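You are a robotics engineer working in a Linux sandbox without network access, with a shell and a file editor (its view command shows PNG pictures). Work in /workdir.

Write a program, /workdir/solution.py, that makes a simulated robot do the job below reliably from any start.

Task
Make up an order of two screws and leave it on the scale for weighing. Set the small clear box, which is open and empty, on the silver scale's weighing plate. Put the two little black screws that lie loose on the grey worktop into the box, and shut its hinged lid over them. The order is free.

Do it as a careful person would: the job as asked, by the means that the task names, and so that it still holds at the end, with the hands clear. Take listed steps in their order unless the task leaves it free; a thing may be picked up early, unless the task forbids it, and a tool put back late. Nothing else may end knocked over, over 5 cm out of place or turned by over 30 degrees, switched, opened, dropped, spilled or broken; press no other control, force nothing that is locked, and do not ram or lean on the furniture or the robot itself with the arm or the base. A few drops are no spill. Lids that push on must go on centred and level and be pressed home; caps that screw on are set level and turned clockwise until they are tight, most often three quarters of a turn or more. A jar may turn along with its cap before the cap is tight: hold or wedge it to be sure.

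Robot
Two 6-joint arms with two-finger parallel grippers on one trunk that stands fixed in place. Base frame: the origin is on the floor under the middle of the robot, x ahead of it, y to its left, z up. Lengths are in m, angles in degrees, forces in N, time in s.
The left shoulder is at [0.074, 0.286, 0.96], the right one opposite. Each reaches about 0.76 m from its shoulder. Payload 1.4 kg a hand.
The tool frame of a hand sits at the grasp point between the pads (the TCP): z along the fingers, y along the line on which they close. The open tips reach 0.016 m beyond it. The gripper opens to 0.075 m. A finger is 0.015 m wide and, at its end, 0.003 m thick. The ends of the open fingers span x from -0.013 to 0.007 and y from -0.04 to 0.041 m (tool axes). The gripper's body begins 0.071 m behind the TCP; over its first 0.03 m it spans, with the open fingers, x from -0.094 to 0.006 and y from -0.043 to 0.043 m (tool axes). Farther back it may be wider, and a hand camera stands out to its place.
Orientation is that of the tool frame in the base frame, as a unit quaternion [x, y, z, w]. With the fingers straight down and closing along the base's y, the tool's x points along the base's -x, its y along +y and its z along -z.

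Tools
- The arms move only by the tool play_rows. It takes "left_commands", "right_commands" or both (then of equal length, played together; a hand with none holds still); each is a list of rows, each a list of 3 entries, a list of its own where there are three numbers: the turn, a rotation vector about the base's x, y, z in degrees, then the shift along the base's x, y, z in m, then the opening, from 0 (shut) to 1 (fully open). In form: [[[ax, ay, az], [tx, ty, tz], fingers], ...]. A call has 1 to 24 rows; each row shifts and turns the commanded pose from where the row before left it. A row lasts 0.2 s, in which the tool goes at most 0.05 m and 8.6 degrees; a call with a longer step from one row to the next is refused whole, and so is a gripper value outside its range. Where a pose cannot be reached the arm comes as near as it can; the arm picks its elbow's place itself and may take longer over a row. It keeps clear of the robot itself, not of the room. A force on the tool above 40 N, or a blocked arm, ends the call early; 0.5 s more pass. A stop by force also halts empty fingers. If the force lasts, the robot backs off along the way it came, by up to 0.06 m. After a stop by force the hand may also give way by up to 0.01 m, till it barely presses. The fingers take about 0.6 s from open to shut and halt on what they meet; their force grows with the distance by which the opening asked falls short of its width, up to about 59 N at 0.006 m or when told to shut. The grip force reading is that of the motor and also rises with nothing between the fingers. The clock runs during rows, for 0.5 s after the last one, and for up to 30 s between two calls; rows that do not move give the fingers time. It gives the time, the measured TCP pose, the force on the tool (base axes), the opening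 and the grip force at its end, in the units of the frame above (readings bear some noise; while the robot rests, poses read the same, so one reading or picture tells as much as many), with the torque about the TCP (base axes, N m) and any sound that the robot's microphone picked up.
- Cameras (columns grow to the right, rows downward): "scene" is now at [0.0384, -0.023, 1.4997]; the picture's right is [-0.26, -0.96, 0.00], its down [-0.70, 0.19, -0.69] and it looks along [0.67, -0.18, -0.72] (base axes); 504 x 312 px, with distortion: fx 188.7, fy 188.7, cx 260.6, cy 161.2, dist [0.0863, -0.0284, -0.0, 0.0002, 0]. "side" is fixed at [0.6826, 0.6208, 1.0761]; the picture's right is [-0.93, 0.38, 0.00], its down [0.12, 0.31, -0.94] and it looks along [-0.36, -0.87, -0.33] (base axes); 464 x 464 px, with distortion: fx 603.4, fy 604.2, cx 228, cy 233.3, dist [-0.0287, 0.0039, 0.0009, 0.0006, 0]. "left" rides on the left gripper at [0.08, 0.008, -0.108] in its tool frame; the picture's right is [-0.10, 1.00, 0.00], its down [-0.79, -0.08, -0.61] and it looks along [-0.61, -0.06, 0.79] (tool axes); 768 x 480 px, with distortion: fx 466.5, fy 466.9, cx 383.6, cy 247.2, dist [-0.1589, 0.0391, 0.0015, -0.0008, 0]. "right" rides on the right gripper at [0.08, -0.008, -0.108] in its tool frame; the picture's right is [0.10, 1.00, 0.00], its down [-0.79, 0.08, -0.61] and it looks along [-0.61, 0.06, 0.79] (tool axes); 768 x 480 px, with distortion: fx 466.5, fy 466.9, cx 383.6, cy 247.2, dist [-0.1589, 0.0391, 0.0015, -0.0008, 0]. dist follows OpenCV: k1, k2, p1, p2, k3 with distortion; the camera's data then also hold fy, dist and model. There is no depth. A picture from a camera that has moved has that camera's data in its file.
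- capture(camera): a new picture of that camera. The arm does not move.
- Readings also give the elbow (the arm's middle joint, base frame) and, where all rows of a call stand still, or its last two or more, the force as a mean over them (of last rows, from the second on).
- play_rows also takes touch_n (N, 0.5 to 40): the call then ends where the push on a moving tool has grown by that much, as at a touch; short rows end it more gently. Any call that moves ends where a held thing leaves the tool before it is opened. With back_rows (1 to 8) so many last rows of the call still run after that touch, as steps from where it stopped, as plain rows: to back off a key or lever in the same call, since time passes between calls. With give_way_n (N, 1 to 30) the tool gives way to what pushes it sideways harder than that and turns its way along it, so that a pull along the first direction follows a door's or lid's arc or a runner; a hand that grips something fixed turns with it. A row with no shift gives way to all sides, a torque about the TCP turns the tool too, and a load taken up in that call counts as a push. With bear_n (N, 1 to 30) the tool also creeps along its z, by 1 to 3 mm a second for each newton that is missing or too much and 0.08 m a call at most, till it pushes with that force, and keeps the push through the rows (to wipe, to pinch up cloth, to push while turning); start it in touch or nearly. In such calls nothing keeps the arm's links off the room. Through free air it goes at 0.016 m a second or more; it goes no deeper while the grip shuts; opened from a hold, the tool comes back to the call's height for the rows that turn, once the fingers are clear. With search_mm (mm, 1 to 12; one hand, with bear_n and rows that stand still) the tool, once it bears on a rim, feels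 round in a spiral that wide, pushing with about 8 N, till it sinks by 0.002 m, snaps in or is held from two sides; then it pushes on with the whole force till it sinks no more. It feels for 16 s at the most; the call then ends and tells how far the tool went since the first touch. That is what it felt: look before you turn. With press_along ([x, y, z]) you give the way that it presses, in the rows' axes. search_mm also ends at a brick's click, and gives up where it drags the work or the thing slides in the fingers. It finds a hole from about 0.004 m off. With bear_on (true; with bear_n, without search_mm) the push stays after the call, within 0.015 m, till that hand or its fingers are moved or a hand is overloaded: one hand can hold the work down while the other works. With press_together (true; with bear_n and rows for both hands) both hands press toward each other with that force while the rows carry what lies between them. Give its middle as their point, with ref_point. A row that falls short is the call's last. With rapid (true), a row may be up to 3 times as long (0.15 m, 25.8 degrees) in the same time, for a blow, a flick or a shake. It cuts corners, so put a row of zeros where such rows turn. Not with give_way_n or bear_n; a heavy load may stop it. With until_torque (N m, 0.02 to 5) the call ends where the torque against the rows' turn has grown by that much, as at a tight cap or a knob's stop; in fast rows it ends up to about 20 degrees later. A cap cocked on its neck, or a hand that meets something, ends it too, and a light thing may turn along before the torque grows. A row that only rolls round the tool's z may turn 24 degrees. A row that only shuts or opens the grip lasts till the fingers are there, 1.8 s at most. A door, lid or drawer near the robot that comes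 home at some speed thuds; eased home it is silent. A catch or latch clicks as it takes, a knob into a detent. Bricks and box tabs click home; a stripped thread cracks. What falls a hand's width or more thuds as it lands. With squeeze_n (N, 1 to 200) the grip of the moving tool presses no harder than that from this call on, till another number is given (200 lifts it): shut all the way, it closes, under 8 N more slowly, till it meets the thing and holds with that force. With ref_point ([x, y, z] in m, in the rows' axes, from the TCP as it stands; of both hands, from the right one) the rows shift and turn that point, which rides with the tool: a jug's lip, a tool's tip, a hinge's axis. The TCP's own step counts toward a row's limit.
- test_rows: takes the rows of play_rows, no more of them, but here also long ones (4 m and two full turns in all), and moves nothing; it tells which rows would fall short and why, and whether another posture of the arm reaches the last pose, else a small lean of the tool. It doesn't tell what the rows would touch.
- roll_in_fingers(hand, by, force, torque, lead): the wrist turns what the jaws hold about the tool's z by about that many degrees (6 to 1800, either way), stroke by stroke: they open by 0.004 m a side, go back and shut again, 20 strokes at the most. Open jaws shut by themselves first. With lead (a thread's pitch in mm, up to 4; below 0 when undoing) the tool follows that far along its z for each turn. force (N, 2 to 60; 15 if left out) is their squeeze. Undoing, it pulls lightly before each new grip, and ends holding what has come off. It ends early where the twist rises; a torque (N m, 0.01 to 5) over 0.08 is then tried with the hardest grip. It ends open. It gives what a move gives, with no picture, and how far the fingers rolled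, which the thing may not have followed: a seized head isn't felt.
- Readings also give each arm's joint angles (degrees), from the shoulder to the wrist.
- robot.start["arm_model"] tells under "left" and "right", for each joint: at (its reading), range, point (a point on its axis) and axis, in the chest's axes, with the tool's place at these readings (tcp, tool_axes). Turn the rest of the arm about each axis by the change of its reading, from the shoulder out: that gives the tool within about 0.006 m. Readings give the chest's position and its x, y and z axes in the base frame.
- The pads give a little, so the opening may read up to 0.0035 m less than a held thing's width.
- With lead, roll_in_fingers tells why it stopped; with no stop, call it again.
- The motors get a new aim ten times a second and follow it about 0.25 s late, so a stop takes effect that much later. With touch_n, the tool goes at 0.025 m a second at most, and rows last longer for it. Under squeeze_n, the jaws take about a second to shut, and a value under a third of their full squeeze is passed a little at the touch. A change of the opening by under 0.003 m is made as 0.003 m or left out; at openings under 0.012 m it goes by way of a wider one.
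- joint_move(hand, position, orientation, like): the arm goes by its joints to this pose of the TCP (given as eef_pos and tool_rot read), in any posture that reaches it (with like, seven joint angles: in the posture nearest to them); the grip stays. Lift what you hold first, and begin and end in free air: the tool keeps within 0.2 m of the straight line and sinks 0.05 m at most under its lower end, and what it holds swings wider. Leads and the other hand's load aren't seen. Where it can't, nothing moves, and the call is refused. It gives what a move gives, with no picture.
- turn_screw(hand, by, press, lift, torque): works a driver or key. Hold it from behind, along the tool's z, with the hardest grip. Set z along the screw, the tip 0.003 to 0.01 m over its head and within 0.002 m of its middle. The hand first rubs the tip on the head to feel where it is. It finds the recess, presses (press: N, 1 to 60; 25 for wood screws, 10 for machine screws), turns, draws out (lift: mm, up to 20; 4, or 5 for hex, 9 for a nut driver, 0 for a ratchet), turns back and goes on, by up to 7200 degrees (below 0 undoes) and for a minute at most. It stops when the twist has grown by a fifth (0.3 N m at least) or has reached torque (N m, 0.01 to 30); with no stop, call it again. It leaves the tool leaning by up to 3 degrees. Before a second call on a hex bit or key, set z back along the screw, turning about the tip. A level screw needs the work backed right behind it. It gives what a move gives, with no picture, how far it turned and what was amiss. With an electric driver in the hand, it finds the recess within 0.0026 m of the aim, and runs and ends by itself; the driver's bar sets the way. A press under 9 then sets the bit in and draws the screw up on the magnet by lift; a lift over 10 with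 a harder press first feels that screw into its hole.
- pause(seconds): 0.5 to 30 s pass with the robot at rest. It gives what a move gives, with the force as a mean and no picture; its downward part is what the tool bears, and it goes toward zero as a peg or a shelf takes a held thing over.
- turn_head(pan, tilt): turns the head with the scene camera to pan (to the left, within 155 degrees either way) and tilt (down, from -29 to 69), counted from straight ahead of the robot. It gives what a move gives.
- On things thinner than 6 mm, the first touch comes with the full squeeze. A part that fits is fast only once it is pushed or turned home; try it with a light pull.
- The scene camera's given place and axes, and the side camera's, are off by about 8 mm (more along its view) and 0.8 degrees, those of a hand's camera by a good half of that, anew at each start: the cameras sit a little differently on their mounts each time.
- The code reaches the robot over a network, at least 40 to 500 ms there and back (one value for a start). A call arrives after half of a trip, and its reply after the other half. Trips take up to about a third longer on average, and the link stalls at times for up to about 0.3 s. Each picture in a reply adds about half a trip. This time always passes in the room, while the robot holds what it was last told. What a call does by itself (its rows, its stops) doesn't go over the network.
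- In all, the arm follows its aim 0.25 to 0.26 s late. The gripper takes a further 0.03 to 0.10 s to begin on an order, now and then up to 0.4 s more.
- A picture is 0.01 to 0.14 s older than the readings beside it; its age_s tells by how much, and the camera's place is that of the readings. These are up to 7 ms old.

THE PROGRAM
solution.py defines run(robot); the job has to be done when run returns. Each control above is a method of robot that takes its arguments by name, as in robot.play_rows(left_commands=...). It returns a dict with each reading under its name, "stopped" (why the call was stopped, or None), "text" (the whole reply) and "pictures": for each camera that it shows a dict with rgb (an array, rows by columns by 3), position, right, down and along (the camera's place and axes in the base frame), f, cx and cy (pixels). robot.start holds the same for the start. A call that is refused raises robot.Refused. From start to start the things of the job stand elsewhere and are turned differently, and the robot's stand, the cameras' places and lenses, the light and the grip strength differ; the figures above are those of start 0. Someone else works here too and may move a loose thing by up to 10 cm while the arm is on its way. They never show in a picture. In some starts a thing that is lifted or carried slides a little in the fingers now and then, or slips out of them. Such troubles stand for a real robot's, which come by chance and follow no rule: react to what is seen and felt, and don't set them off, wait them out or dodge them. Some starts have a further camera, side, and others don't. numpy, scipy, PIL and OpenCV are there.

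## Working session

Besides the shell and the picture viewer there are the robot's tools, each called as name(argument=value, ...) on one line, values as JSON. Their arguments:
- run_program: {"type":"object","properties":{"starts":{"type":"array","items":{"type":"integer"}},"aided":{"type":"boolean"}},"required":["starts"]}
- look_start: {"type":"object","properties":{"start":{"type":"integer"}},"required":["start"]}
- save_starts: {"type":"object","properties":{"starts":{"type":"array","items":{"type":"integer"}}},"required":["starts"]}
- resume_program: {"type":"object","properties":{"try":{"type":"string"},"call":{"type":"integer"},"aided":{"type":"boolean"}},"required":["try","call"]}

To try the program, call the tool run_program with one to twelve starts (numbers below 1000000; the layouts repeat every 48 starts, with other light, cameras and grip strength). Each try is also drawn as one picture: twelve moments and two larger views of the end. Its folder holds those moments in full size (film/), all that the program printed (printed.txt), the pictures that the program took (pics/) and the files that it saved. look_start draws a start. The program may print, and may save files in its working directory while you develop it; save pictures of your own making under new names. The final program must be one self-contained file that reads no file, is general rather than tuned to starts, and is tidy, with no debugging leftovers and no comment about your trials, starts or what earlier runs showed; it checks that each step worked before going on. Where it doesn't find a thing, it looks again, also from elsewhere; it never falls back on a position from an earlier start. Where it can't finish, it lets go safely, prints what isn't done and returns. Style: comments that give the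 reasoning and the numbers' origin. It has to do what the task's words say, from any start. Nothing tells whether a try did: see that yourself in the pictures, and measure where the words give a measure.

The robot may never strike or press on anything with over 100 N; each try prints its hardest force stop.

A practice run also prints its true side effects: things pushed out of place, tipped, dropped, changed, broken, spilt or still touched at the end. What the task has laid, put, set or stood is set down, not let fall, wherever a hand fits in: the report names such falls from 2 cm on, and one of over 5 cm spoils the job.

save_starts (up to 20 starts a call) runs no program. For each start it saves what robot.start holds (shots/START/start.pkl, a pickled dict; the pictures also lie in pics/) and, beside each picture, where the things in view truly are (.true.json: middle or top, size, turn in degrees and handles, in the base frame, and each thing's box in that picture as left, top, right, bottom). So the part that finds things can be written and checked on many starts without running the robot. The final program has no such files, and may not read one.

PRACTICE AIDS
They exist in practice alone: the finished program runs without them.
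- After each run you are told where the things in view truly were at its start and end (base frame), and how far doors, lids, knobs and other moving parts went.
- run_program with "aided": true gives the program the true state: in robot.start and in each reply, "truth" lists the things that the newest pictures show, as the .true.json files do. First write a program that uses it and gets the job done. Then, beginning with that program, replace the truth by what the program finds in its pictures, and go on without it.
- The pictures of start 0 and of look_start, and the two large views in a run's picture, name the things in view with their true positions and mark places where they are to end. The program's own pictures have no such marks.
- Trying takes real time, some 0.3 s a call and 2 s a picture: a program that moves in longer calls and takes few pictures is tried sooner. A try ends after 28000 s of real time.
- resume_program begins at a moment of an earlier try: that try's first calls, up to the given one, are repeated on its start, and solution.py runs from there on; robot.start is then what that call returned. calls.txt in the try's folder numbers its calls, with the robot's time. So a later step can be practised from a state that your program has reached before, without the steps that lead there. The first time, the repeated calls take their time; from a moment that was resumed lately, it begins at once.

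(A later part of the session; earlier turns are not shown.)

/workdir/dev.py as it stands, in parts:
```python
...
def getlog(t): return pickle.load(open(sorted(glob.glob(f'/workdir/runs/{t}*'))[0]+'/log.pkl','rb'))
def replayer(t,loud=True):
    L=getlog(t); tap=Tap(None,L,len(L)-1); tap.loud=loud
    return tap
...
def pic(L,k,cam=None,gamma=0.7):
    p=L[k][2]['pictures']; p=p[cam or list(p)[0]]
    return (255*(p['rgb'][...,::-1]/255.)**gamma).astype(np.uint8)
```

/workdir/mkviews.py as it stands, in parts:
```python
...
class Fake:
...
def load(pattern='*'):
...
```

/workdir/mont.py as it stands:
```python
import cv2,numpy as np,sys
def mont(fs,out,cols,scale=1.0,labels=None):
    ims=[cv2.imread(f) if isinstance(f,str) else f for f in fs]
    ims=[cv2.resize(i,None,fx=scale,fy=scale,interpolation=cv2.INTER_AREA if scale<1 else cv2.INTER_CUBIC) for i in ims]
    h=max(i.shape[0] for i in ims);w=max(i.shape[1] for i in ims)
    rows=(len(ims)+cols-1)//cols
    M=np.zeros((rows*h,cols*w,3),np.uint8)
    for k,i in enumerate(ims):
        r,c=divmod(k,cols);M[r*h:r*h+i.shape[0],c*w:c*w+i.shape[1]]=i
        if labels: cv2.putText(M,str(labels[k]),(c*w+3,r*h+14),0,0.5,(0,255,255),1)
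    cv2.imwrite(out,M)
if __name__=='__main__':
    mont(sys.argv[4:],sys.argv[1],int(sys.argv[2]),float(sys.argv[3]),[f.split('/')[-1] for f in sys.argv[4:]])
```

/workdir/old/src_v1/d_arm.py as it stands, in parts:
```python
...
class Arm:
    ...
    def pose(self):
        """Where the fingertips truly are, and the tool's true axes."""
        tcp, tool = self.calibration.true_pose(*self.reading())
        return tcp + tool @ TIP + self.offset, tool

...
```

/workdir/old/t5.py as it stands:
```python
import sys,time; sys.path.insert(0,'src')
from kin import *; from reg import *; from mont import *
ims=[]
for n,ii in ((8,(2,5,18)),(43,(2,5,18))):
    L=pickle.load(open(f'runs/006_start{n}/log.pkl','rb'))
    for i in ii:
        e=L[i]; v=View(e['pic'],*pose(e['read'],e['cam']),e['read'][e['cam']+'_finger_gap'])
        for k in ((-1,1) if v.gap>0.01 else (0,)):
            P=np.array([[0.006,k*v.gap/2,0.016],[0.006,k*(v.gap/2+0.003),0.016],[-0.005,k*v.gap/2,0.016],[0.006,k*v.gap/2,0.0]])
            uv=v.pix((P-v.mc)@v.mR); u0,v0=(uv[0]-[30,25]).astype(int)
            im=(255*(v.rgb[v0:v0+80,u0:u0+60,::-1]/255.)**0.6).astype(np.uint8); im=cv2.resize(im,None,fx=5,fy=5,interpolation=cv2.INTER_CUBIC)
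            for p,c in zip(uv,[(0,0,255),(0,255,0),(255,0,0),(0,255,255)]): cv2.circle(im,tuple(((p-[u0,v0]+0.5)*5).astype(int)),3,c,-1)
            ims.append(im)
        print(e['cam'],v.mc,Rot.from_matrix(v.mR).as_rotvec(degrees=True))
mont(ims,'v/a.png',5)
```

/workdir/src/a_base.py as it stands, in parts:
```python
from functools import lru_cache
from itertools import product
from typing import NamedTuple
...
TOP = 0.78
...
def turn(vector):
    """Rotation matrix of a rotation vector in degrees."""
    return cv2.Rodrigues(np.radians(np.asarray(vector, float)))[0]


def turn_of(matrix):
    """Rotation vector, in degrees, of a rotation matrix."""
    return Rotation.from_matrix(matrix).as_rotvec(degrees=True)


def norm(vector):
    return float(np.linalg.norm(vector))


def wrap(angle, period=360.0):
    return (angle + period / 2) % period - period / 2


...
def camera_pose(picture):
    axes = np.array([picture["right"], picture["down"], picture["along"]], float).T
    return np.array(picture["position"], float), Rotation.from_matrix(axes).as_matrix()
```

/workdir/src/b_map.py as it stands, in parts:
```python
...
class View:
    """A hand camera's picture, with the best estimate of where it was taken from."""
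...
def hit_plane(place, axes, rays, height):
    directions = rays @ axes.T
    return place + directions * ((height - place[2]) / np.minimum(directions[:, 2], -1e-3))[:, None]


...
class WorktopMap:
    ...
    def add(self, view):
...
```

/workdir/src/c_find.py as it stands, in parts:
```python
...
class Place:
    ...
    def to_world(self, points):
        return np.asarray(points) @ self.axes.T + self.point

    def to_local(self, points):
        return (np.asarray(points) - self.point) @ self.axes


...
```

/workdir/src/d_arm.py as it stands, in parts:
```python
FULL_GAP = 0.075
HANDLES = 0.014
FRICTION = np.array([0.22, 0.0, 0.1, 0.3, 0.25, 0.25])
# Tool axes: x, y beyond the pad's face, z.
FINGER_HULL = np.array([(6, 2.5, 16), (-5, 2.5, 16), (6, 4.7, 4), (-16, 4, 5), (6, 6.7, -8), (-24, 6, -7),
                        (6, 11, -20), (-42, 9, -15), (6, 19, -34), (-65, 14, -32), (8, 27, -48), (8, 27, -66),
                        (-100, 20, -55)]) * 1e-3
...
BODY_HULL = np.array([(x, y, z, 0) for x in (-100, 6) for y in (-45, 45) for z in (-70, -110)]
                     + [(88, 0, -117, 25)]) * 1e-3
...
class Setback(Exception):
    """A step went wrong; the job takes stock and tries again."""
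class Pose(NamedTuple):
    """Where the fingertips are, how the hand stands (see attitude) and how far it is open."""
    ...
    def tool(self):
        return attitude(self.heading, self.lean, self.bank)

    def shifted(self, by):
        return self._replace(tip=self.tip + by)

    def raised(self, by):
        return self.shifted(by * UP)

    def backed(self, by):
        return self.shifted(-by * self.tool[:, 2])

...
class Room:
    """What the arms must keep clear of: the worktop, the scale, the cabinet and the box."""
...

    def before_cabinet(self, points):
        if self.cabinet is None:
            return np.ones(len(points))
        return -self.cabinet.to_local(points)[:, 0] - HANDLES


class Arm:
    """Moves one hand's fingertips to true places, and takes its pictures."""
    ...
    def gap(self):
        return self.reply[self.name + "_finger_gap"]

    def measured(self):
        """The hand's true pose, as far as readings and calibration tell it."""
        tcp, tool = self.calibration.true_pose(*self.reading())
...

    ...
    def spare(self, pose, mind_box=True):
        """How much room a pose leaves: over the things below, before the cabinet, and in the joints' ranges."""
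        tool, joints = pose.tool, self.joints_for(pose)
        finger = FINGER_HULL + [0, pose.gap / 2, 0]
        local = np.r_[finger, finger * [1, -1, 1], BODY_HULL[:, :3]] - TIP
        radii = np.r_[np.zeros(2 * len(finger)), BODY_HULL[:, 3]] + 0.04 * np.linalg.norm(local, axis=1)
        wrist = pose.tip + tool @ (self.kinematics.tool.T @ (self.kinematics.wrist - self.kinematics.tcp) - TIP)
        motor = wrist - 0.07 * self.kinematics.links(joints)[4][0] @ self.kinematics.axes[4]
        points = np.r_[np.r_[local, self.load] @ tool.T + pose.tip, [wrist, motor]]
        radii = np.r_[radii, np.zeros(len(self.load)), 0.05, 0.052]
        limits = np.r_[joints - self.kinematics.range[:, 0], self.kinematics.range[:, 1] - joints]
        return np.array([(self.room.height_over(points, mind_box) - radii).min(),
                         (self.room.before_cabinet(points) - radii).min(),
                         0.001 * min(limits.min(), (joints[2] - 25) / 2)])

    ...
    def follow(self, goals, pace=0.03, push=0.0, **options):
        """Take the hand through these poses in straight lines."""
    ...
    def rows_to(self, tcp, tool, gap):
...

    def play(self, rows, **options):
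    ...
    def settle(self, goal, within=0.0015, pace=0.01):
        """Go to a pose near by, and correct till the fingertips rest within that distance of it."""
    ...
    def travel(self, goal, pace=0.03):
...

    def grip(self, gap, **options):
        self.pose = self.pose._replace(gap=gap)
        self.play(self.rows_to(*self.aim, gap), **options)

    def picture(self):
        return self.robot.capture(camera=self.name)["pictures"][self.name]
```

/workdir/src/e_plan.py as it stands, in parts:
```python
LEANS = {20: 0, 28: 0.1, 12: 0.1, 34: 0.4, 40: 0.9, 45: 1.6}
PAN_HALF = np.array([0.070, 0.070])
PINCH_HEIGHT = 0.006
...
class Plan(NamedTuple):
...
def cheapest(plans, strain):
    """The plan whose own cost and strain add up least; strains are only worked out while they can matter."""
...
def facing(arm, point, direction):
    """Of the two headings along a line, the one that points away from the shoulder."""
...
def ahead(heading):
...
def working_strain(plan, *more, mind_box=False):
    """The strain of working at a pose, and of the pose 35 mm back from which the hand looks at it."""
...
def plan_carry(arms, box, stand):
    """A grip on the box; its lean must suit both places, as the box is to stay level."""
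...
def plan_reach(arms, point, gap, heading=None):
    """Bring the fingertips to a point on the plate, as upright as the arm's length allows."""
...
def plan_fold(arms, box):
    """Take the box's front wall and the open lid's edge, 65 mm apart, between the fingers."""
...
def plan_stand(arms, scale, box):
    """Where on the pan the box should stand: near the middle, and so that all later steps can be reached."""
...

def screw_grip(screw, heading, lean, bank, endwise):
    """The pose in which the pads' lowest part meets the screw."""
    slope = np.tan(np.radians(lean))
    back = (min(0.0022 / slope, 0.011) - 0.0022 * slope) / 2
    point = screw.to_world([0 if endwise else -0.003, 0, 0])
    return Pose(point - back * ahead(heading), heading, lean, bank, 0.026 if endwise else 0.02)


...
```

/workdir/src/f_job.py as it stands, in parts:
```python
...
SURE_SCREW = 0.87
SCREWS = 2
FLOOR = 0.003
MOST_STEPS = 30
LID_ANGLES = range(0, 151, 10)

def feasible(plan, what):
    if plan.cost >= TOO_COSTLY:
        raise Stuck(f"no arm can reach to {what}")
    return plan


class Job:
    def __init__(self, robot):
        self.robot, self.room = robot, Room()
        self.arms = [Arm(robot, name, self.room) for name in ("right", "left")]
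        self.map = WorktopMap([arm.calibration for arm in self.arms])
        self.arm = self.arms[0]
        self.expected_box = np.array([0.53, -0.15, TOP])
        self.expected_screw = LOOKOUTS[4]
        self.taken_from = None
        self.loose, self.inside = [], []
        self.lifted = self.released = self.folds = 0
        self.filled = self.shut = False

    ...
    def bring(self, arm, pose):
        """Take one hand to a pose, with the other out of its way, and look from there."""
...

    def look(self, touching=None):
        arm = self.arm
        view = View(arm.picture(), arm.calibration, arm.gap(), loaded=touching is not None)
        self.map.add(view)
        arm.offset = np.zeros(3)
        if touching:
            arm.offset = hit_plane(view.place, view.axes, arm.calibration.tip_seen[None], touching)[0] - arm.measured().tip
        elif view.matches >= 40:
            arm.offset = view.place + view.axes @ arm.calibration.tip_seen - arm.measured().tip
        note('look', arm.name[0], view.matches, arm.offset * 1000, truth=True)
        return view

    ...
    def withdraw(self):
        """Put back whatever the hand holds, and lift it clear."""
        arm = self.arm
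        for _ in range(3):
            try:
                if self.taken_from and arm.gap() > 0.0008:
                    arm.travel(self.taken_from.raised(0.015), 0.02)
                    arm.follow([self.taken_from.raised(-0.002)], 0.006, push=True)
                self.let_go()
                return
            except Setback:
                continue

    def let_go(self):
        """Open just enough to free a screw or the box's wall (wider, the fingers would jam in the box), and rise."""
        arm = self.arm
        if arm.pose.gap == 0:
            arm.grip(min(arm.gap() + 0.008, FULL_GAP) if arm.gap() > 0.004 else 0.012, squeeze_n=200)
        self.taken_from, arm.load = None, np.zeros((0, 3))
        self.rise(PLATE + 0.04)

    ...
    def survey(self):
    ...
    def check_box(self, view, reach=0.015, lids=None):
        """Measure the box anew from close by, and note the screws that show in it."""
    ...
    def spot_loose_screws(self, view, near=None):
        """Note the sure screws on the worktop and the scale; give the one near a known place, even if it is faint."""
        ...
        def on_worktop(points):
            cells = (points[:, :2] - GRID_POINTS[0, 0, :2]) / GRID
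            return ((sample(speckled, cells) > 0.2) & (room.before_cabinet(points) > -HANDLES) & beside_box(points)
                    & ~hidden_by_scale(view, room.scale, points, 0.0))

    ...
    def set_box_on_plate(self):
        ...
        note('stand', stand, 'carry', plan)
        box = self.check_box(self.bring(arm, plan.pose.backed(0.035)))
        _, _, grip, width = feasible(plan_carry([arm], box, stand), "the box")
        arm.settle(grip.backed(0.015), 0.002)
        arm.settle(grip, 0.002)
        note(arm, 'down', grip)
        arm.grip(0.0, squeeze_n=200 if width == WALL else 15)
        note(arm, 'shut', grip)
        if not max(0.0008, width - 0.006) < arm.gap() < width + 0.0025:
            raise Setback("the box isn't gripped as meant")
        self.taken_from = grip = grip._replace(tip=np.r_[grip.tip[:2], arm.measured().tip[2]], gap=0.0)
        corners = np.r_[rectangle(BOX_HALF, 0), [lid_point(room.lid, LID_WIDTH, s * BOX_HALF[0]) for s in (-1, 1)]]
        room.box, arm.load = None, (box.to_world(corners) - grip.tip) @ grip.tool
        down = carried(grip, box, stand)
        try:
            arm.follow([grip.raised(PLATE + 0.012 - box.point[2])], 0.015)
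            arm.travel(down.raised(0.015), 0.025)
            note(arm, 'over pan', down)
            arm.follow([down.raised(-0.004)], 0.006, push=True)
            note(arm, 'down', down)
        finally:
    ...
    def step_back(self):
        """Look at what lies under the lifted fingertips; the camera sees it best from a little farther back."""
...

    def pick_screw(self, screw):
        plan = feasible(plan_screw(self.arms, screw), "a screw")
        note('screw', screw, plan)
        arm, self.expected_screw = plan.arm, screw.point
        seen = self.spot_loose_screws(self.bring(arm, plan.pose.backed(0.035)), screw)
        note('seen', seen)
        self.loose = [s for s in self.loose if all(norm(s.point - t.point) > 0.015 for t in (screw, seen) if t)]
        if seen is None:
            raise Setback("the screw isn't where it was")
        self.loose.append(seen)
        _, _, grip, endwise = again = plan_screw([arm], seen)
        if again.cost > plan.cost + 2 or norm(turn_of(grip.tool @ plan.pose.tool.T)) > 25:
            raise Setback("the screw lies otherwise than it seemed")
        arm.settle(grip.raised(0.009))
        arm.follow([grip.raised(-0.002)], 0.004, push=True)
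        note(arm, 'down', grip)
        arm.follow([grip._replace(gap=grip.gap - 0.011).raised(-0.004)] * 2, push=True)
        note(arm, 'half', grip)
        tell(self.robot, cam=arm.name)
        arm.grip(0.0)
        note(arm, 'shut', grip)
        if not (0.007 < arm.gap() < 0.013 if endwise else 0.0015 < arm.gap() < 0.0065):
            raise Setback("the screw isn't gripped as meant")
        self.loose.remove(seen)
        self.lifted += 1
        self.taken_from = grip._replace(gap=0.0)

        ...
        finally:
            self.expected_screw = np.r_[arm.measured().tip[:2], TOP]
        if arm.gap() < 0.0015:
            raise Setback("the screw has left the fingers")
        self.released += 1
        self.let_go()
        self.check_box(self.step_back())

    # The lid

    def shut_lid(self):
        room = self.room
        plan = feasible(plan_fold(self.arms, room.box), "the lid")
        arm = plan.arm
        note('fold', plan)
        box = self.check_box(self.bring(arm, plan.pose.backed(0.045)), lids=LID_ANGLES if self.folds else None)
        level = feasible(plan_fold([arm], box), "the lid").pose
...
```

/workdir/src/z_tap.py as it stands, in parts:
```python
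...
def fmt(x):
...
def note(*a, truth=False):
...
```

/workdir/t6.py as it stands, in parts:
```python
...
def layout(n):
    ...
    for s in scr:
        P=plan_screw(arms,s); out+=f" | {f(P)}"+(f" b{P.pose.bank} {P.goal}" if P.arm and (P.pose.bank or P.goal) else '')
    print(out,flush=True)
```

```bash
cd /workdir && for d in runs/026*; do echo $d; grep -E '^T|thud' $d/notes.txt | cut -c3-150; done
```

```text
runs/026_start3
#30 rel -0 l40 4.6,1.8; -0.6,-0.3;[7.5>6.8/0] ok0
#40 rel 16 l12 0.1,-0.9;[7.5>10.3/35] 11.0/6 ok1
#54 rel -5 l12 2.4,1.1;[7.5>10.3/20] 10.3/19 ok1
#66 rel -21 l5 1.8,-0.9;[7.5>10.6/20] 10.6/20 ok1
#78 rel -2 l20 1.6,-2.4;[7.5>11.0/2] 11.0/2 ok1
#93 rel -17 l5 1.3,1.2;[7.5>10.6/20] 10.6/19 ok1
#116 rel 20 l30 2.2,0.6; 0.2,-1.3;[7.5>7.6/0] ok0
#128 rel 1 l5 1.0,0.5;[7.5>11.0/2] 10.6/4 ok1
#148 rel -4 l12 3.4,-2.2; -2.1,0.6;[7.5>9.9/15] 10.6/6 ok1
#165 rel 16 l30 6.1,2.7; 0.3,-0.3;[7.5>6.8/0] ok0
#176 rel 11 l5 2.1,-0.7;[7.5>10.3/21] 10.3/20 ok1
#203 rel 9 l5 4.3,-0.2; -2.8,-0.4; 2.1,1.2;[7.5>10.3/17] 10.3/17 ok1
#218 rel 1 l5 2.9,-0.2; -0.5,0.2;[7.5>11.0/3] 11.0/3 ok1
#235 rel 6 l20 3.9,0.4; 0.6,-0.3;[7.5>9.9/21] 9.9/21 ok1
#254 rel 2 l30 3.6,1.6; -0.4,-0.3;[7.5>10.6/8] 10.6/8 ok1
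#265 rel 15 l5 2.0,-1.5;[7.5>11.0/4] 11.0/4 ok1
#285 rel 17 l20 2.9,2.6; -0.4,0.4;[7.5>9.9/20] 9.9/20 ok1
#302 rel 12 l12 2.6,-0.0; -0.3,1.8;[7.5>10.6/22] 10.6/22 ok1
#315 rel 11 l5 1.6,-0.0;[7.5>11.0/3] 11.0/3 ok1
#334 rel 16 l30 3.8,2.8; -0.4,-0.4;[7.5>10.6/20] 10.6/20 ok1
#351 rel 7 l5 2.2,0.6;[7.5>10.3/21] 10.3/22 ok1
#362 rel 4 l5 1.7,-1.4;[7.5>10.3/20] 10.3/20 ok1
#376 rel 8 l20 0.9,1.1;[7.5>10.3/22] 10.3/23 ok1
runs/026_start43
#32 rel -9 l30 1.4,-1.9; 0.0,-1.8;[7.5>10.0/20] 10.0/21 ok1
#47 rel 11 l20 1.6,0.6;[7.5>10.9/5] 10.9/5 ok1
#70 rel 13 l30 2.1,-2.2; 2.6,0.5; -0.4,1.1;[7.5>8.7/0] ok0
#83 rel -6 l20 3.4,0.6; 1.4,1.0;[7.5>10.0/24] 10.0/23 ok1
#95 rel -0 l12 1.2,-1.2;[7.5>10.5/6] 10.5/6 ok1
#121 rel -1 l40 5.4,2.4; -1.1,-0.6; -0.6,-1.0;[7.5>7.0/0] ok0
#138 rel 3 l30 2.9,-1.5; 0.4,-0.5;[7.5>10.0/21] 10.0/21 ok1
#153 rel -0 l5 1.0,-1.4;[7.5>10.5/7] 10.5/7 ok1
#167 rel -11 l12 1.2,0.3;[7.5>11.1/4] 11.1/3 ok1
#194 rel -9 l40 5.9,-1.5; 1.3,-0.6; -3.1,1.9; 0.8,-0.1;[7.5>8.5/0] ok0
#209 rel -8 l5 4.6,-0.4; -0.4,1.2;[7.5>10.2/22] 10.2/22 ok1
#226 rel -11 l5 2.6,-0.2; -0.4,1.0;[7.5>10.4/22] 10.4/22 ok1
#254 rel -22 l40 4.9,2.0; 4.4,0.3; -2.9,-2.1; 0.9,1.7;[7.5>6.6/0] ok0
#267 rel -11 l40 6.0,2.6; 0.6,-0.1;[7.5>7.7/0] ok0
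#276 rel -1 l5 2.2,-0.7;[7.5>10.0/23] 10.0/23 ok1
#287 rel -8 l12 1.5,-0.4;[7.5>11.1/3] 11.1/3 ok1
#300 rel -16 l12 1.7,0.4;[7.5>10.5/18] 10.5/18 ok1
#319 rel -7 l30 2.9,2.4; 0.7,-0.6;[7.5>10.0/25] 10.0/24 ok1
#331 rel -6 l5 1.3,-0.3;[7.5>10.5/7] 10.5/7 ok1
#351 rel -5 l12 3.6,0.6; -0.3,-0.7;[7.5>10.0/23] 10.0/23 ok1
#368 rel -8 l30 4.2,-0.4; -0.8,0.4;[7.5>6.5/1] ok0
#382 rel 1 l30 6.2,-3.6; 0.5,0.8;[7.5>7.0/1] ok0
#399 rel 2 l5 4.1,-0.3; 0.2,0.1;[7.5>10.4/20] 10.4/20 ok1
#414 rel -2 l12 1.5,-0.4;[7.5>10.5/8] 10.5/8 ok1
#430 rel -15 l12 3.7,-1.9; -1.1,0.7;[7.5>7.5/0] ok0
lost 434
```

```bash
cd /workdir && python3 - <<'E'
p='src/e_plan.py'; s=open(p).read()
a=s.index('def screw_grip(')
s=s[:a]+'''def screw_grip(screw, heading, lean, endwise):
    """The pose in which the pads' lowest part meets the screw's two ends, or else its head."""
    back = np.interp(lean, (5, 20, 45), (0.0053, 0.0031, 0.0016))
    point = screw.to_world([0 if endwise else -0.003, 0, 0])
    return Pose(point - back * ahead(heading), heading, lean, gap=0.024 if endwise else 0.02)


def plan_screw(arms, screw, misses=0):
    """Take a screw end to end if an arm can, with the fingers' flat ends as level as can be; else by its head."""
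    plans = []
    for arm, lean, (askew, endwise) in product(arms, SCREW_LEANS, SCREW_TURNS):
        heading = facing(arm, screw.point, screw.yaw + askew + 90 * endwise)
        cost = (lean / 24) ** 2 + 3 * norm(screw.point - arm.shoulder)
        cost += (askew / 14) ** 2 * (1 + lean / 20) + misses if endwise else (askew / 25) ** 2 + 7
        plans.append(Plan(cost, arm, screw_grip(screw, heading, lean, endwise), endwise))
    return cheapest(plans, lambda plan: working_strain(plan, mind_box=True))
'''
s=s.replace("PAN_HALF =","""SCREW_LEANS = (5, 12, 20, 28, 34, 40, 45)
SCREW_TURNS = [(askew, True) for askew in range(-20, 21, 5)] + [(askew, False) for askew in range(-40, 41, 10)]
PAN_HALF =""")
open(p,'w').write(s)

p='src/d_arm.py'; s=open(p).read()
s=s.replace('''    def grip(self, gap, **options):
        self.pose = self.pose._replace(gap=gap)
        self.play(self.rows_to(*self.aim, gap), **options)
''','''    def grip(self, gap, **options):
        """Open or shut the fingers. A thing that settles between them may end the call; the gap tells the outcome."""
        self.pose = self.pose._replace(gap=gap)
        with suppress(Setback):
            self.play(self.rows_to(*self.aim, gap), **options)

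    def holds(self, width):
        """Whether a thing of that width is between the fingers; the pads give by up to 2 mm, and most on hard things."""
        pressing = self.reply[self.name + "_finger_force"] > 2 or self.gap() > self.pose.gap + 0.002
        return pressing and max(0.0008, 0.85 * width - 0.0005) < self.gap() < width + 0.0025
''')
open(p,'w').write(s)
p='src/a_base.py'; s=open(p).read()
s="from contextlib import suppress\n"+s.replace("from functools import lru_cache\n","")
open(p,'w').write(s)

p='src/f_job.py'; s=open(p).read()
s=s.replace('''    def look(self, touching=None):
        arm = self.arm
        view = View(arm.picture(), arm.calibration, arm.gap(), loaded=touching is not None)
''','''    def look(self, touching=False):
        arm = self.arm
        view = View(arm.picture(), arm.calibration, arm.gap(), touching)
''').replace('''        if touching:
            arm.offset = hit_plane(view.place, view.axes, arm.calibration.tip_seen[None], touching)[0] - arm.measured().tip
        elif view.matches >= 40:
''','''        if view.matches >= 40:
''')
a=s.index("    def pick_screw("); b=s.index("    # The lid")
s=s[:a]+'''    def refind_screw(self, view, screw):
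        seen = self.spot_loose_screws(view, screw)
        note('seen', seen)
        self.loose = [s for s in self.loose if all(norm(s.point - t.point) > 0.015 for t in (screw, seen) if t)]
        if seen is None:
            raise Setback("the screw isn't where it was")
        self.loose.append(seen)
        return seen

    def pick_screw(self, screw):
        plan = feasible(plan_screw(self.arms, screw, self.misses), "a screw")
        note('screw', screw, plan)
        arm, self.expected_screw = plan.arm, screw.point
        screw = self.refind_screw(self.bring(arm, plan.pose.backed(0.035)), screw)
        _, _, grip, endwise = again = plan_screw([arm], screw, self.misses)
        if again.cost > plan.cost + 2 or norm(turn_of(grip.tool @ plan.pose.tool.T)) > 25:
            raise Setback("the screw lies otherwise than it seemed")
        slide = np.zeros(3)
        for height in (0.010, 0.005, 0.005, 0.005):
            aim = grip.shifted(-slide)
            arm.settle(aim.raised(height), 0.0012)
            arm.follow([aim.raised(-0.002)], 0.004, push=True)
            slide = 0.6 * (arm.measured().tip - aim.tip) * [1, 1, 0]
            screw = self.refind_screw(self.look(touching=True), screw)
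            grip = screw_grip(screw, grip.heading, grip.lean, endwise)
            miss = (arm.measured().tip - grip.tip) @ turn([0, 0, grip.heading])
            note('miss', miss * 1000)
            if (np.abs(miss) < [np.interp(grip.lean, (5, 28), (0.0022, 0.001)), 0.0025, 0.004]).all():
                break
        width = SCREW_LENGTH if endwise else SCREW_HEAD
        arm.grip(0.0075 if endwise else 0.0042, squeeze_n=4 if endwise else 200)
        note(arm, 'shut', grip)
        if not arm.holds(width):
            self.misses += 1
            raise Setback("the screw isn't gripped as meant")
        self.loose.remove(screw)
        self.lifted, self.misses = self.lifted + 1, 0
        self.held = Hold(grip._replace(gap=arm.pose.gap), width)

    def drop_screw(self):
        arm, room = self.arm, self.room
        along = max((0.012, -0.012), key=lambda x: min([abs(x - other[0]) for other in self.inside] + [1])) if self.inside else (0.012, -0.012)[self.released % 2]
        try:
            arm.follow([self.held.grip.raised(0.022)], 0.01)
            drop = feasible(plan_reach([arm], room.box.to_world([along, 0, 0.006]), arm.pose.gap), "the box").pose
            arm.travel(drop.raised(0.032).shifted(-0.015 * ahead(drop.heading)), 0.025)
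            box = self.check_box(self.look())
            drop = drop._replace(tip=box.to_world([along, 0, 0.006]) - 0.005 * ahead(drop.heading))
            arm.settle(drop.raised(0.014))
            arm.follow([drop], 0.005)
            note(arm, 'in', drop)
        finally:
            self.expected_screw = np.r_[arm.measured().tip[:2], TOP]
        if not arm.holds(self.held.width):
            raise Setback("the screw has left the fingers")
        self.released += 1
        self.let_go()
        self.check_box(self.step_back())

'''+s[b:]
s=s.replace("self.taken_from = None\n        self.loose","self.held = None\n        self.loose").replace("self.lifted = self.released = self.folds = 0","self.lifted = self.released = self.misses = self.folds = 0")
s=s.replace('''                if self.taken_from and arm.gap() > 0.0008:
                    arm.travel(self.taken_from.raised(0.015), 0.02)
                    arm.follow([self.taken_from.raised(-0.002)], 0.006, push=True)
''','''                if self.held and arm.holds(self.held.width):
                    arm.travel(self.held.grip.raised(0.015), 0.02)
                    arm.follow([self.held.grip.raised(-0.002)], 0.006, push=True)
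''')
s=s.replace('''        if arm.pose.gap == 0:
            arm.grip(min(arm.gap() + 0.008, FULL_GAP) if arm.gap() > 0.004 else 0.012, squeeze_n=200)
        self.taken_from, arm.load = None, np.zeros((0, 3))
''','''        if arm.pose.gap < 0.01:
            arm.grip(max(arm.gap() + (0.005 if arm.gap() < 0.02 else 0.009), 0.012), squeeze_n=200)
        self.held, arm.load = None, np.zeros((0, 3))
''')
s=s.replace('''        if not max(0.0008, width - 0.006) < arm.gap() < width + 0.0025:
''','''        if not arm.holds(width):
''').replace('''        self.taken_from = grip = grip._replace(tip=np.r_[grip.tip[:2], arm.measured().tip[2]], gap=0.0)
''','''        grip = grip._replace(tip=np.r_[grip.tip[:2], arm.measured().tip[2]], gap=0.0)
        self.held = Hold(grip, width)
''')
s=s.replace('''def feasible(plan, what):''','''class Hold(NamedTuple):
    """Where the thing in the hand was taken, and its width between the fingers."""
    grip: Pose
    width: float


def feasible(plan, what):''')
s=s.replace("SCREWS = 2\n","SCREWS = 2\nSCREW_LENGTH, SCREW_HEAD = 0.011, 0.0053\n")
open(p,'w').write(s)
s=open('t6.py').read().replace('''(f" b{P.pose.bank} {P.goal}" if P.arm and (P.pose.bank or P.goal) else '')''','''(f" a{wrap(P.pose.heading-s.yaw+90*P.goal,180):.0f} {'' if P.goal else 'ACROSS'}" if P.arm else '')''')
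open('t6.py','w').write(s)
E
cat > t17.py <<'E'
exec(open('/workdir/t6.py').read().split("if __name__=='__main__':\n  for")[0])
from collections import Counter
C=Counter()
for n in range(48):
    st=pickle.load(open(f'/workdir/shots/{n}/start.pkl','rb')); room=Room(); arms=[Arm(Fake(st),h,room) for h in('right','left')]
    room.scale,box,scr,room.cabinet=layout(n)
    for s in scr:
        P=plan_screw(arms,s)
        if not P.arm: print(n,'NONE',s.point,s.yaw); continue
        C[P.pose.lean,P.goal]+=1
        if not P.goal or P.pose.lean>28 or P.cost>6: print(n,s.point[:2],s.yaw,P.arm.name,round(P.cost,1),P.pose.lean,P.goal,round(wrap(P.pose.heading-s.yaw+90*P.goal,180)),room.before_cabinet(s.point[None]))
print(sorted(C.items()))
E
python3 t17.py
```

```text
7 NONE [0.66 0.2  0.78] -104.0
31 [ 0.62 -0.12] -99.0 right 4.2 34 True 0 [0.06]
41 [0.63 0.25] 170.0 left 12.0 40 False 10 [0.05]
45 [0.71 0.19] 55.0 left 6.0 45 True 5 [0.22]
[((5, True), 72), ((12, True), 5), ((20, True), 7), ((28, True), 5), ((34, True), 1), ((40, False), 1), ((45, True), 1)]
```

```bash
cd /workdir && cat > /tmp/a.py <<'E'
exec(open('/workdir/dev.py').read())
ims=[]
for n in range(48):
    st=pickle.load(open(f'/workdir/shots/{n}/start.pkl','rb'))
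    if 'side' not in st['pictures']: continue
    p=st['pictures']['side']; place,axes=camera_pose(p)
    for h in ('left',):
        tcp=np.array(st[h+'_eef_pos']); tool=Rotation.from_quat(st[h+'_tool_rot']).as_matrix()
        d=tcp-place; c=abs(d@tool[:,1])/norm(d)
        K=np.array([[p['f'],0,p['cx']],[0,p.get('fy',p['f']),p['cy']],[0,0,1]])
        pr=lambda P: cv2.projectPoints((P-place)@axes,np.zeros(3),np.zeros(3),K,np.array(p['dist'],float))[0][:,0]
        m=pr((tcp+tool@[-0.03,0,-0.06])[None])[0]
        if not(90<m[0]<p['rgb'].shape[1]-90 and 90<m[1]<p['rgb'].shape[0]-90): continue
        w=0.11*p['f']/norm(d); k=220/w; A=np.array([[k,0,220-k*m[0]],[0,k,220-k*m[1]]])
        im=cv2.warpAffine((255*(p['rgb'][...,::-1]/255.)**0.6).astype(np.uint8),A,(440,440),flags=cv2.INTER_CUBIC)
        f=FINGER_HULL+[0,0.0375,0]
        for P,col in ((np.r_[f,f*[1,-1,1]],(0,0,255)),(BODY_HULL[:,:3],(0,255,0))):
            for q in pr(P@tool.T+tcp): cv2.circle(im,tuple(np.round(A@np.r_[q,1]).astype(int)),2,col,-1)
        ims.append((c/norm(d),n,im))
ims.sort(key=lambda t:-t[0])
mont([i[2] for i in ims[:3]],'/workdir/v/a.png',3,1.0,[i[1] for i in ims[:3]])
E
python3 /tmp/a.py
```

```text
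(no output)
```

View /workdir/v/a.png

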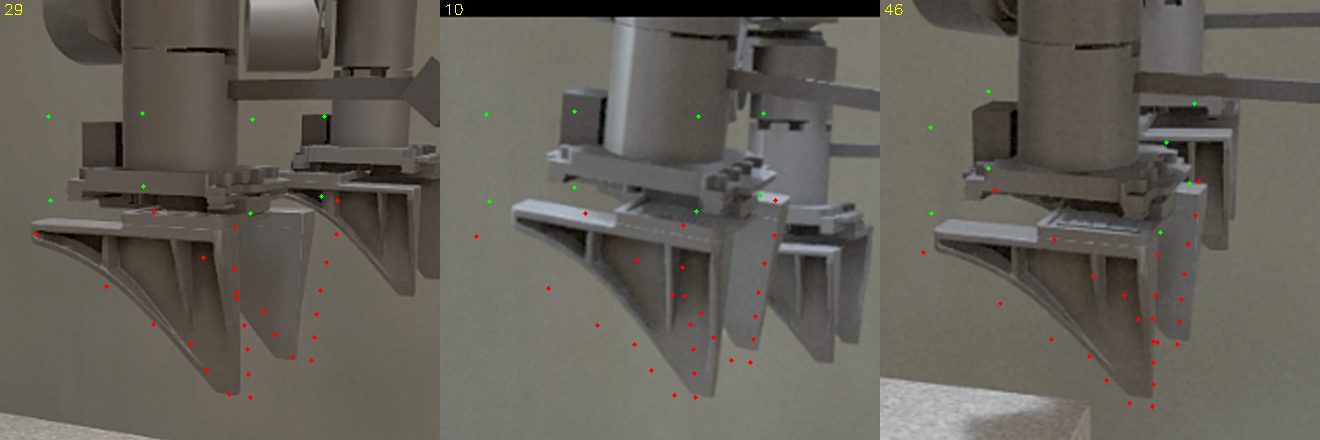

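```bash
cd /workdir && cat > /tmp/a.py <<'E'
exec(open('/workdir/dev.py').read())
import json
ims=[]
for n in range(48):
    st=pickle.load(open(f'/workdir/shots/{n}/start.pkl','rb'))
    if 'side' in st['pictures']:
        p=st['pictures']['side']
        blue=(p['rgb'][...,2].astype(int)-p['rgb'][...,0]>25).mean()
        ims.append((blue*1,n,p['rgb'][...,::-1]))
ims.sort(key=lambda t:-t[0])
mont([cv2.resize((255*(i[2]/255.)**0.7).astype(np.uint8),(520,520*i[2].shape[0]//i[2].shape[1])) for i in ims[:3]],'/workdir/v/a.png',3,1.0,[i[1] for i in ims[:3]])
for f in sorted(glob.glob('/workdir/shots/3/pics/*.true.json')):
    for t in json.load(open(f)):
        if isinstance(t,dict) and 'cabinet' in t['name']: print(t)
E
python3 /tmp/a.py | cut -c1-400 | head
```

```text
(no output)
```

View /workdir/v/a.png

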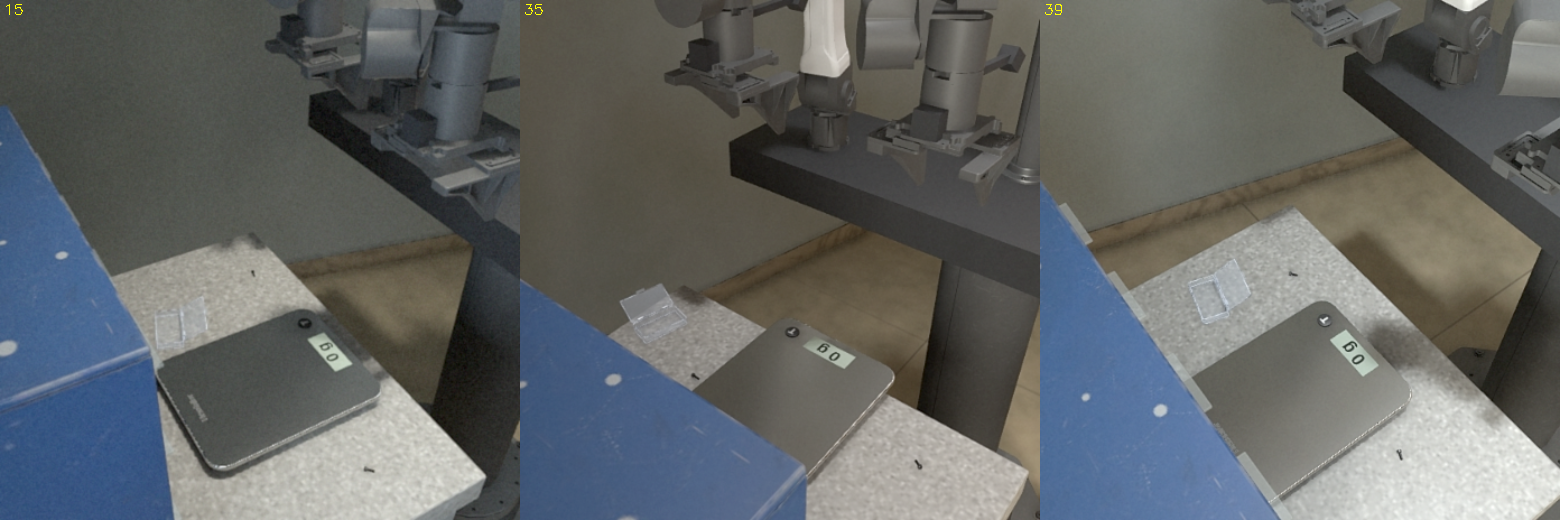

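```bash
cd /workdir && python3 - <<'E'
import json,glob
seen=set()
for f in sorted(glob.glob('/workdir/shots/*/pics/*.true.json')):
    d=json.load(open(f)); d=d if isinstance(d,list) else d.get('things',list(d.values())[0])
    for t in d:
        if 'cabinet' in t['name'] and t['name'] not in seen and len(seen)<4: seen.add(t['name']); print(f.split('/')[3],str(t)[:420])
E
cat > /tmp/a.py <<'E'
exec(open('/workdir/dev.py').read())
L=getlog('020_start7')
ks=[k for k,e in enumerate(L) if e[0]=='capture']
print(ks)
mont([pic(L,k) for k in (ks[1],ks[4])],'/workdir/v/a.png',2,1.0,[1,4])
E
python3 /tmp/a.py
```

```text
0 {'name': 'top second parts cabinet drawer', 'centre': [0.715, 0.058, 1.015], 'handles': [[0.632, 0.058, 1.032]], 'moves': 'slides', 'axis': [-1.0, 0.0, 0.0], 'now': 0.0, 'shut_open': [0.0, 0.125]}
0 {'name': 'middle second parts cabinet drawer', 'centre': [0.715, 0.058, 0.917], 'handles': [[0.632, 0.058, 0.934]], 'moves': 'slides', 'axis': [-1.0, 0.0, 0.0], 'now': 0.0, 'shut_open': [0.0, 0.125]}
0 {'name': 'top third parts cabinet drawer', 'centre': [0.715, -0.039, 1.015], 'handles': [[0.632, -0.039, 1.032]], 'moves': 'slides', 'axis': [-1.0, 0.0, 0.0], 'now': 0.0, 'shut_open': [0.0, 0.125]}
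12 {'name': 'top right parts cabinet drawer', 'centre': [0.715, -0.186, 1.015], 'handles': [[0.632, -0.186, 1.032]], 'moves': 'slides', 'axis': [-1.0, 0.0, 0.0], 'now': 0.0, 'shut_open': [0.0, 0.125]}
[3, 5, 7, 10, 12, 14, 17, 27, 29, 33, 37, 43, 46, 53, 60, 63, 65, 67, 69, 71, 76, 81, 84, 88, 93, 96, 98, 100, 102, 105, 107, 109, 112, 115, 117]
```

View /workdir/v/a.png

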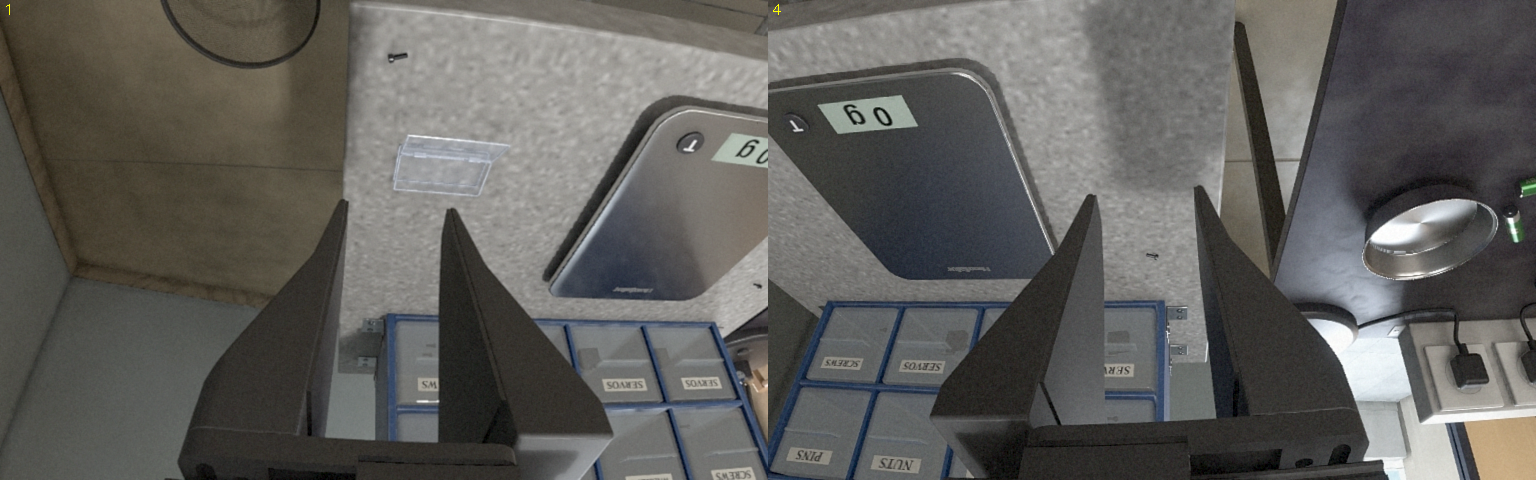

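```bash
cd /workdir && python3 - <<'E'
p='src/d_arm.py'; s=open(p).read()
s=s.replace("HANDLES = 0.014\n","TAB_REACH, TAB_HEIGHTS = 0.015, TOP + np.array([0.057, 0.154, 0.252])\n")
s=s.replace("""        return -self.cabinet.to_local(points)[:, 0] - HANDLES
""","""        from_tab = np.abs(points[:, 2:] - TAB_HEIGHTS).min(1)
        tab = TAB_REACH * np.clip(1.6 - (from_tab - radii) / 0.015, 0, 1)
        return -self.cabinet.to_local(points)[:, 0] - tab - radii
""").replace("def before_cabinet(self, points):","def before_cabinet(self, points, radii=0.0):").replace("(self.room.before_cabinet(points) - radii).min()","self.room.before_cabinet(points, radii).min()")
open(p,'w').write(s)
p='src/f_job.py'; s=open(p).read()
s=s.replace("(room.before_cabinet(points) > -HANDLES)","(room.before_cabinet(points) > 0)")
open(p,'w').write(s)
E
python3 t17.py; python3 t6.py 18 45 7 41; cat > /tmp/a.py <<'E'
exec(open('/workdir/dev.py').read())
tap=replayer('020_start45'); j=Job(tap); j.survey(); r=j.room
print(r.cabinet.point@r.cabinet.axes[:,0], r.before_cabinet(r.box.point[None]), r.before_cabinet(r.scale.point[None]))
t=time.time(); S=plan_stand(j.arms,r.scale,r.box); print(fmt(S),time.time()-t)
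if S.goal: print(fmt(plan_carry(j.arms,r.box,S.goal)),fmt(plan_fold(j.arms,S.goal)))
E
python3 /tmp/a.py
```

```text
7 [0.66 0.2 ] -104.0 left 20.9 45 True 15 [0.04]
31 [ 0.62 -0.12] -99.0 right 3.8 34 True 0 [0.08]
41 [0.63 0.25] 170.0 left 11.7 40 False 0 [0.06]
45 [0.71 0.19] 55.0 left 6.0 45 True 5 [0.23]
[((5, True), 72), ((12, True), 5), ((20, True), 8), ((28, True), 4), ((34, True), 1), ((40, False), 1), ((45, True), 2)]
18 19s off[  0 -14] y30 carry l h-49 l45 c4.5 L fold r h30 l45 c1.8 drop [45, 34] | l h-39 l5 c1.5 a0  | l h20 l28 c3.4 a-0 
45 20s off[-28  14] y150 carry r h-58 l45 c5.6 L fold l h-30 l45 c1.8 drop [40, 45] | r h96 l5 c1.2 a0  | l h-30 l45 c6.0 a5 
7 19s off[0 0] y150 carry r h-1 l34 c1.1  fold l h-30 l34 c0.6 drop [34, 28] | r h14 l5 c1.3 a0  | l h1 l45 c20.9 a15 
41 19s off[-14   0] y-135 carry r h18 l40 c1.0  fold r h45 l40 c1.1 drop [40, 28] | r h-15 l5 c1.2 a0  | l h-10 l40 c11.7 a0 ACROSS
#7 tips 0.94 
#14 tips 0.98 
#15 spot_box (0.5355,-0.2528,29.8; 0.72) (0.5355,-0.2528,29.9; 0.72) 
#15 [845, 744, 924, 895, 441, 1047] scale (0.6297,-0.0608,-47.5; 0.49) cab (0.4053,-0.4347,-47.0; 92.00) box (0.5355,-0.2528,29.8; 0.72) scr (0.3738,-0.1301,5.0; 0.97) (0.7201,0.1719,55.0; 0.97) 
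0.5943436628848957 [0.04] [0.12]
<25.0 None None > 31.0331130027771
```

```bash
cd /workdir && cat > /tmp/a.py <<'E'
exec(open('/workdir/t6.py').read().split("if __name__=='__main__':\n  for")[0])
np.set_printoptions(precision=1,suppress=True)
n=7
st=pickle.load(open(f'/workdir/shots/{n}/start.pkl','rb')); room=Room(); arms=[Arm(Fake(st),h,room) for h in('right','left')]
room.scale,box,scr,room.cabinet=layout(n); s=[x for x in scr if x.point[0]>0.65][0]; print(s.point*1000,room.cabinet.point*1000)
for lean in (40,45,48):
  for h in (-14,-4,1):
    g=screw_grip(s,h,lean,True); print(lean,h,arms[1].spare(g)*1000,arms[1].spare(g.raised(0.01))*1000,arms[1].spare(g.backed(0.035))*1000)
for t in ('020_start45','020_start18'):
    L=getlog(t); seen={}
    for e in L:
        for x in e[2].get('truth') or []:
            if 'drawer' in x['name'] or x['name'] in('clear screw box','kitchen scale'): seen.setdefault(x['name'],x)
    for k,x in list(seen.items())[:6]: print(t,k,x['centre'],x.get('handles'),round(float(np.array(x['centre'][:2])@[.7071,-.7071]),3),x.get('yaw'))
E
python3 /tmp/a.py
```

```text
[658. 202. 780.] [695.   0. 780.]
40 -14 [ -0.6 -12.7  21.2] [  9.4 -17.9  20.9] [26.2 -1.8 25.4]
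40 -4 [-0.6 -5.6 21.1] [  9.4 -11.9  20.9] [26.2  3.4 25.4]
40 1 [-0.6 -3.3 20.8] [  9.4 -10.3  20.5] [26.2  5.  25. ]
45 -14 [-0.6 -3.3 25.8] [ 9.4 -8.9 25.6] [24.2 10.5 30.1]
45 -4 [-0.6  4.1 25.7] [ 9.4 -4.  25.5] [24.2 16.1 30.1]
45 1 [-0.6  6.4 25.4] [ 9.4 -2.4 25.1] [24.2 17.8 29.6]
48 -14 [-3.2  3.  28.2] [ 6.8 -3.6 28. ] [20.2 18.2 32.6]
48 -4 [-3.2 10.6 28.1] [ 6.8  1.4 28. ] [20.2 23.9 32.6]
48 1 [-3.2 11.7 27.8] [ 6.8  3.1 27.6] [20.2 25.6 32.1]
020_start45 clear screw box [0.534, -0.24, 0.785] None 0.547 32.0
020_start45 kitchen scale [0.624, -0.044, 0.789] None 0.472 -135.0
020_start45 top right parts cabinet drawer [0.657, -0.283, 1.015] [[0.599, -0.225, 1.032]] 0.665 None
020_start45 middle right parts cabinet drawer [0.657, -0.283, 0.917] [[0.599, -0.225, 0.934]] 0.665 None
020_start45 bottom right parts cabinet drawer [0.657, -0.283, 0.82] [[0.599, -0.225, 0.837]] 0.665 None
020_start45 top third parts cabinet drawer [0.726, -0.215, 1.015] [[0.667, -0.156, 1.032]] 0.665 None
020_start18 clear screw box [0.536, -0.184, 0.785] None 0.509 41.0
020_start18 kitchen scale [0.604, 0.095, 0.789] None 0.36 -135.0
020_start18 top right parts cabinet drawer [0.657, -0.213, 1.015] [[0.599, -0.154, 1.032]] 0.615 None
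020_start18 middle right parts cabinet drawer [0.657, -0.213, 0.917] [[0.599, -0.154, 0.934]] 0.615 None
020_start18 bottom right parts cabinet drawer [0.657, -0.213, 0.82] [[0.599, -0.154, 0.837]] 0.615 None
020_start18 top third parts cabinet drawer [0.726, -0.144, 1.015] [[0.667, -0.085, 1.032]] 0.615 None
```

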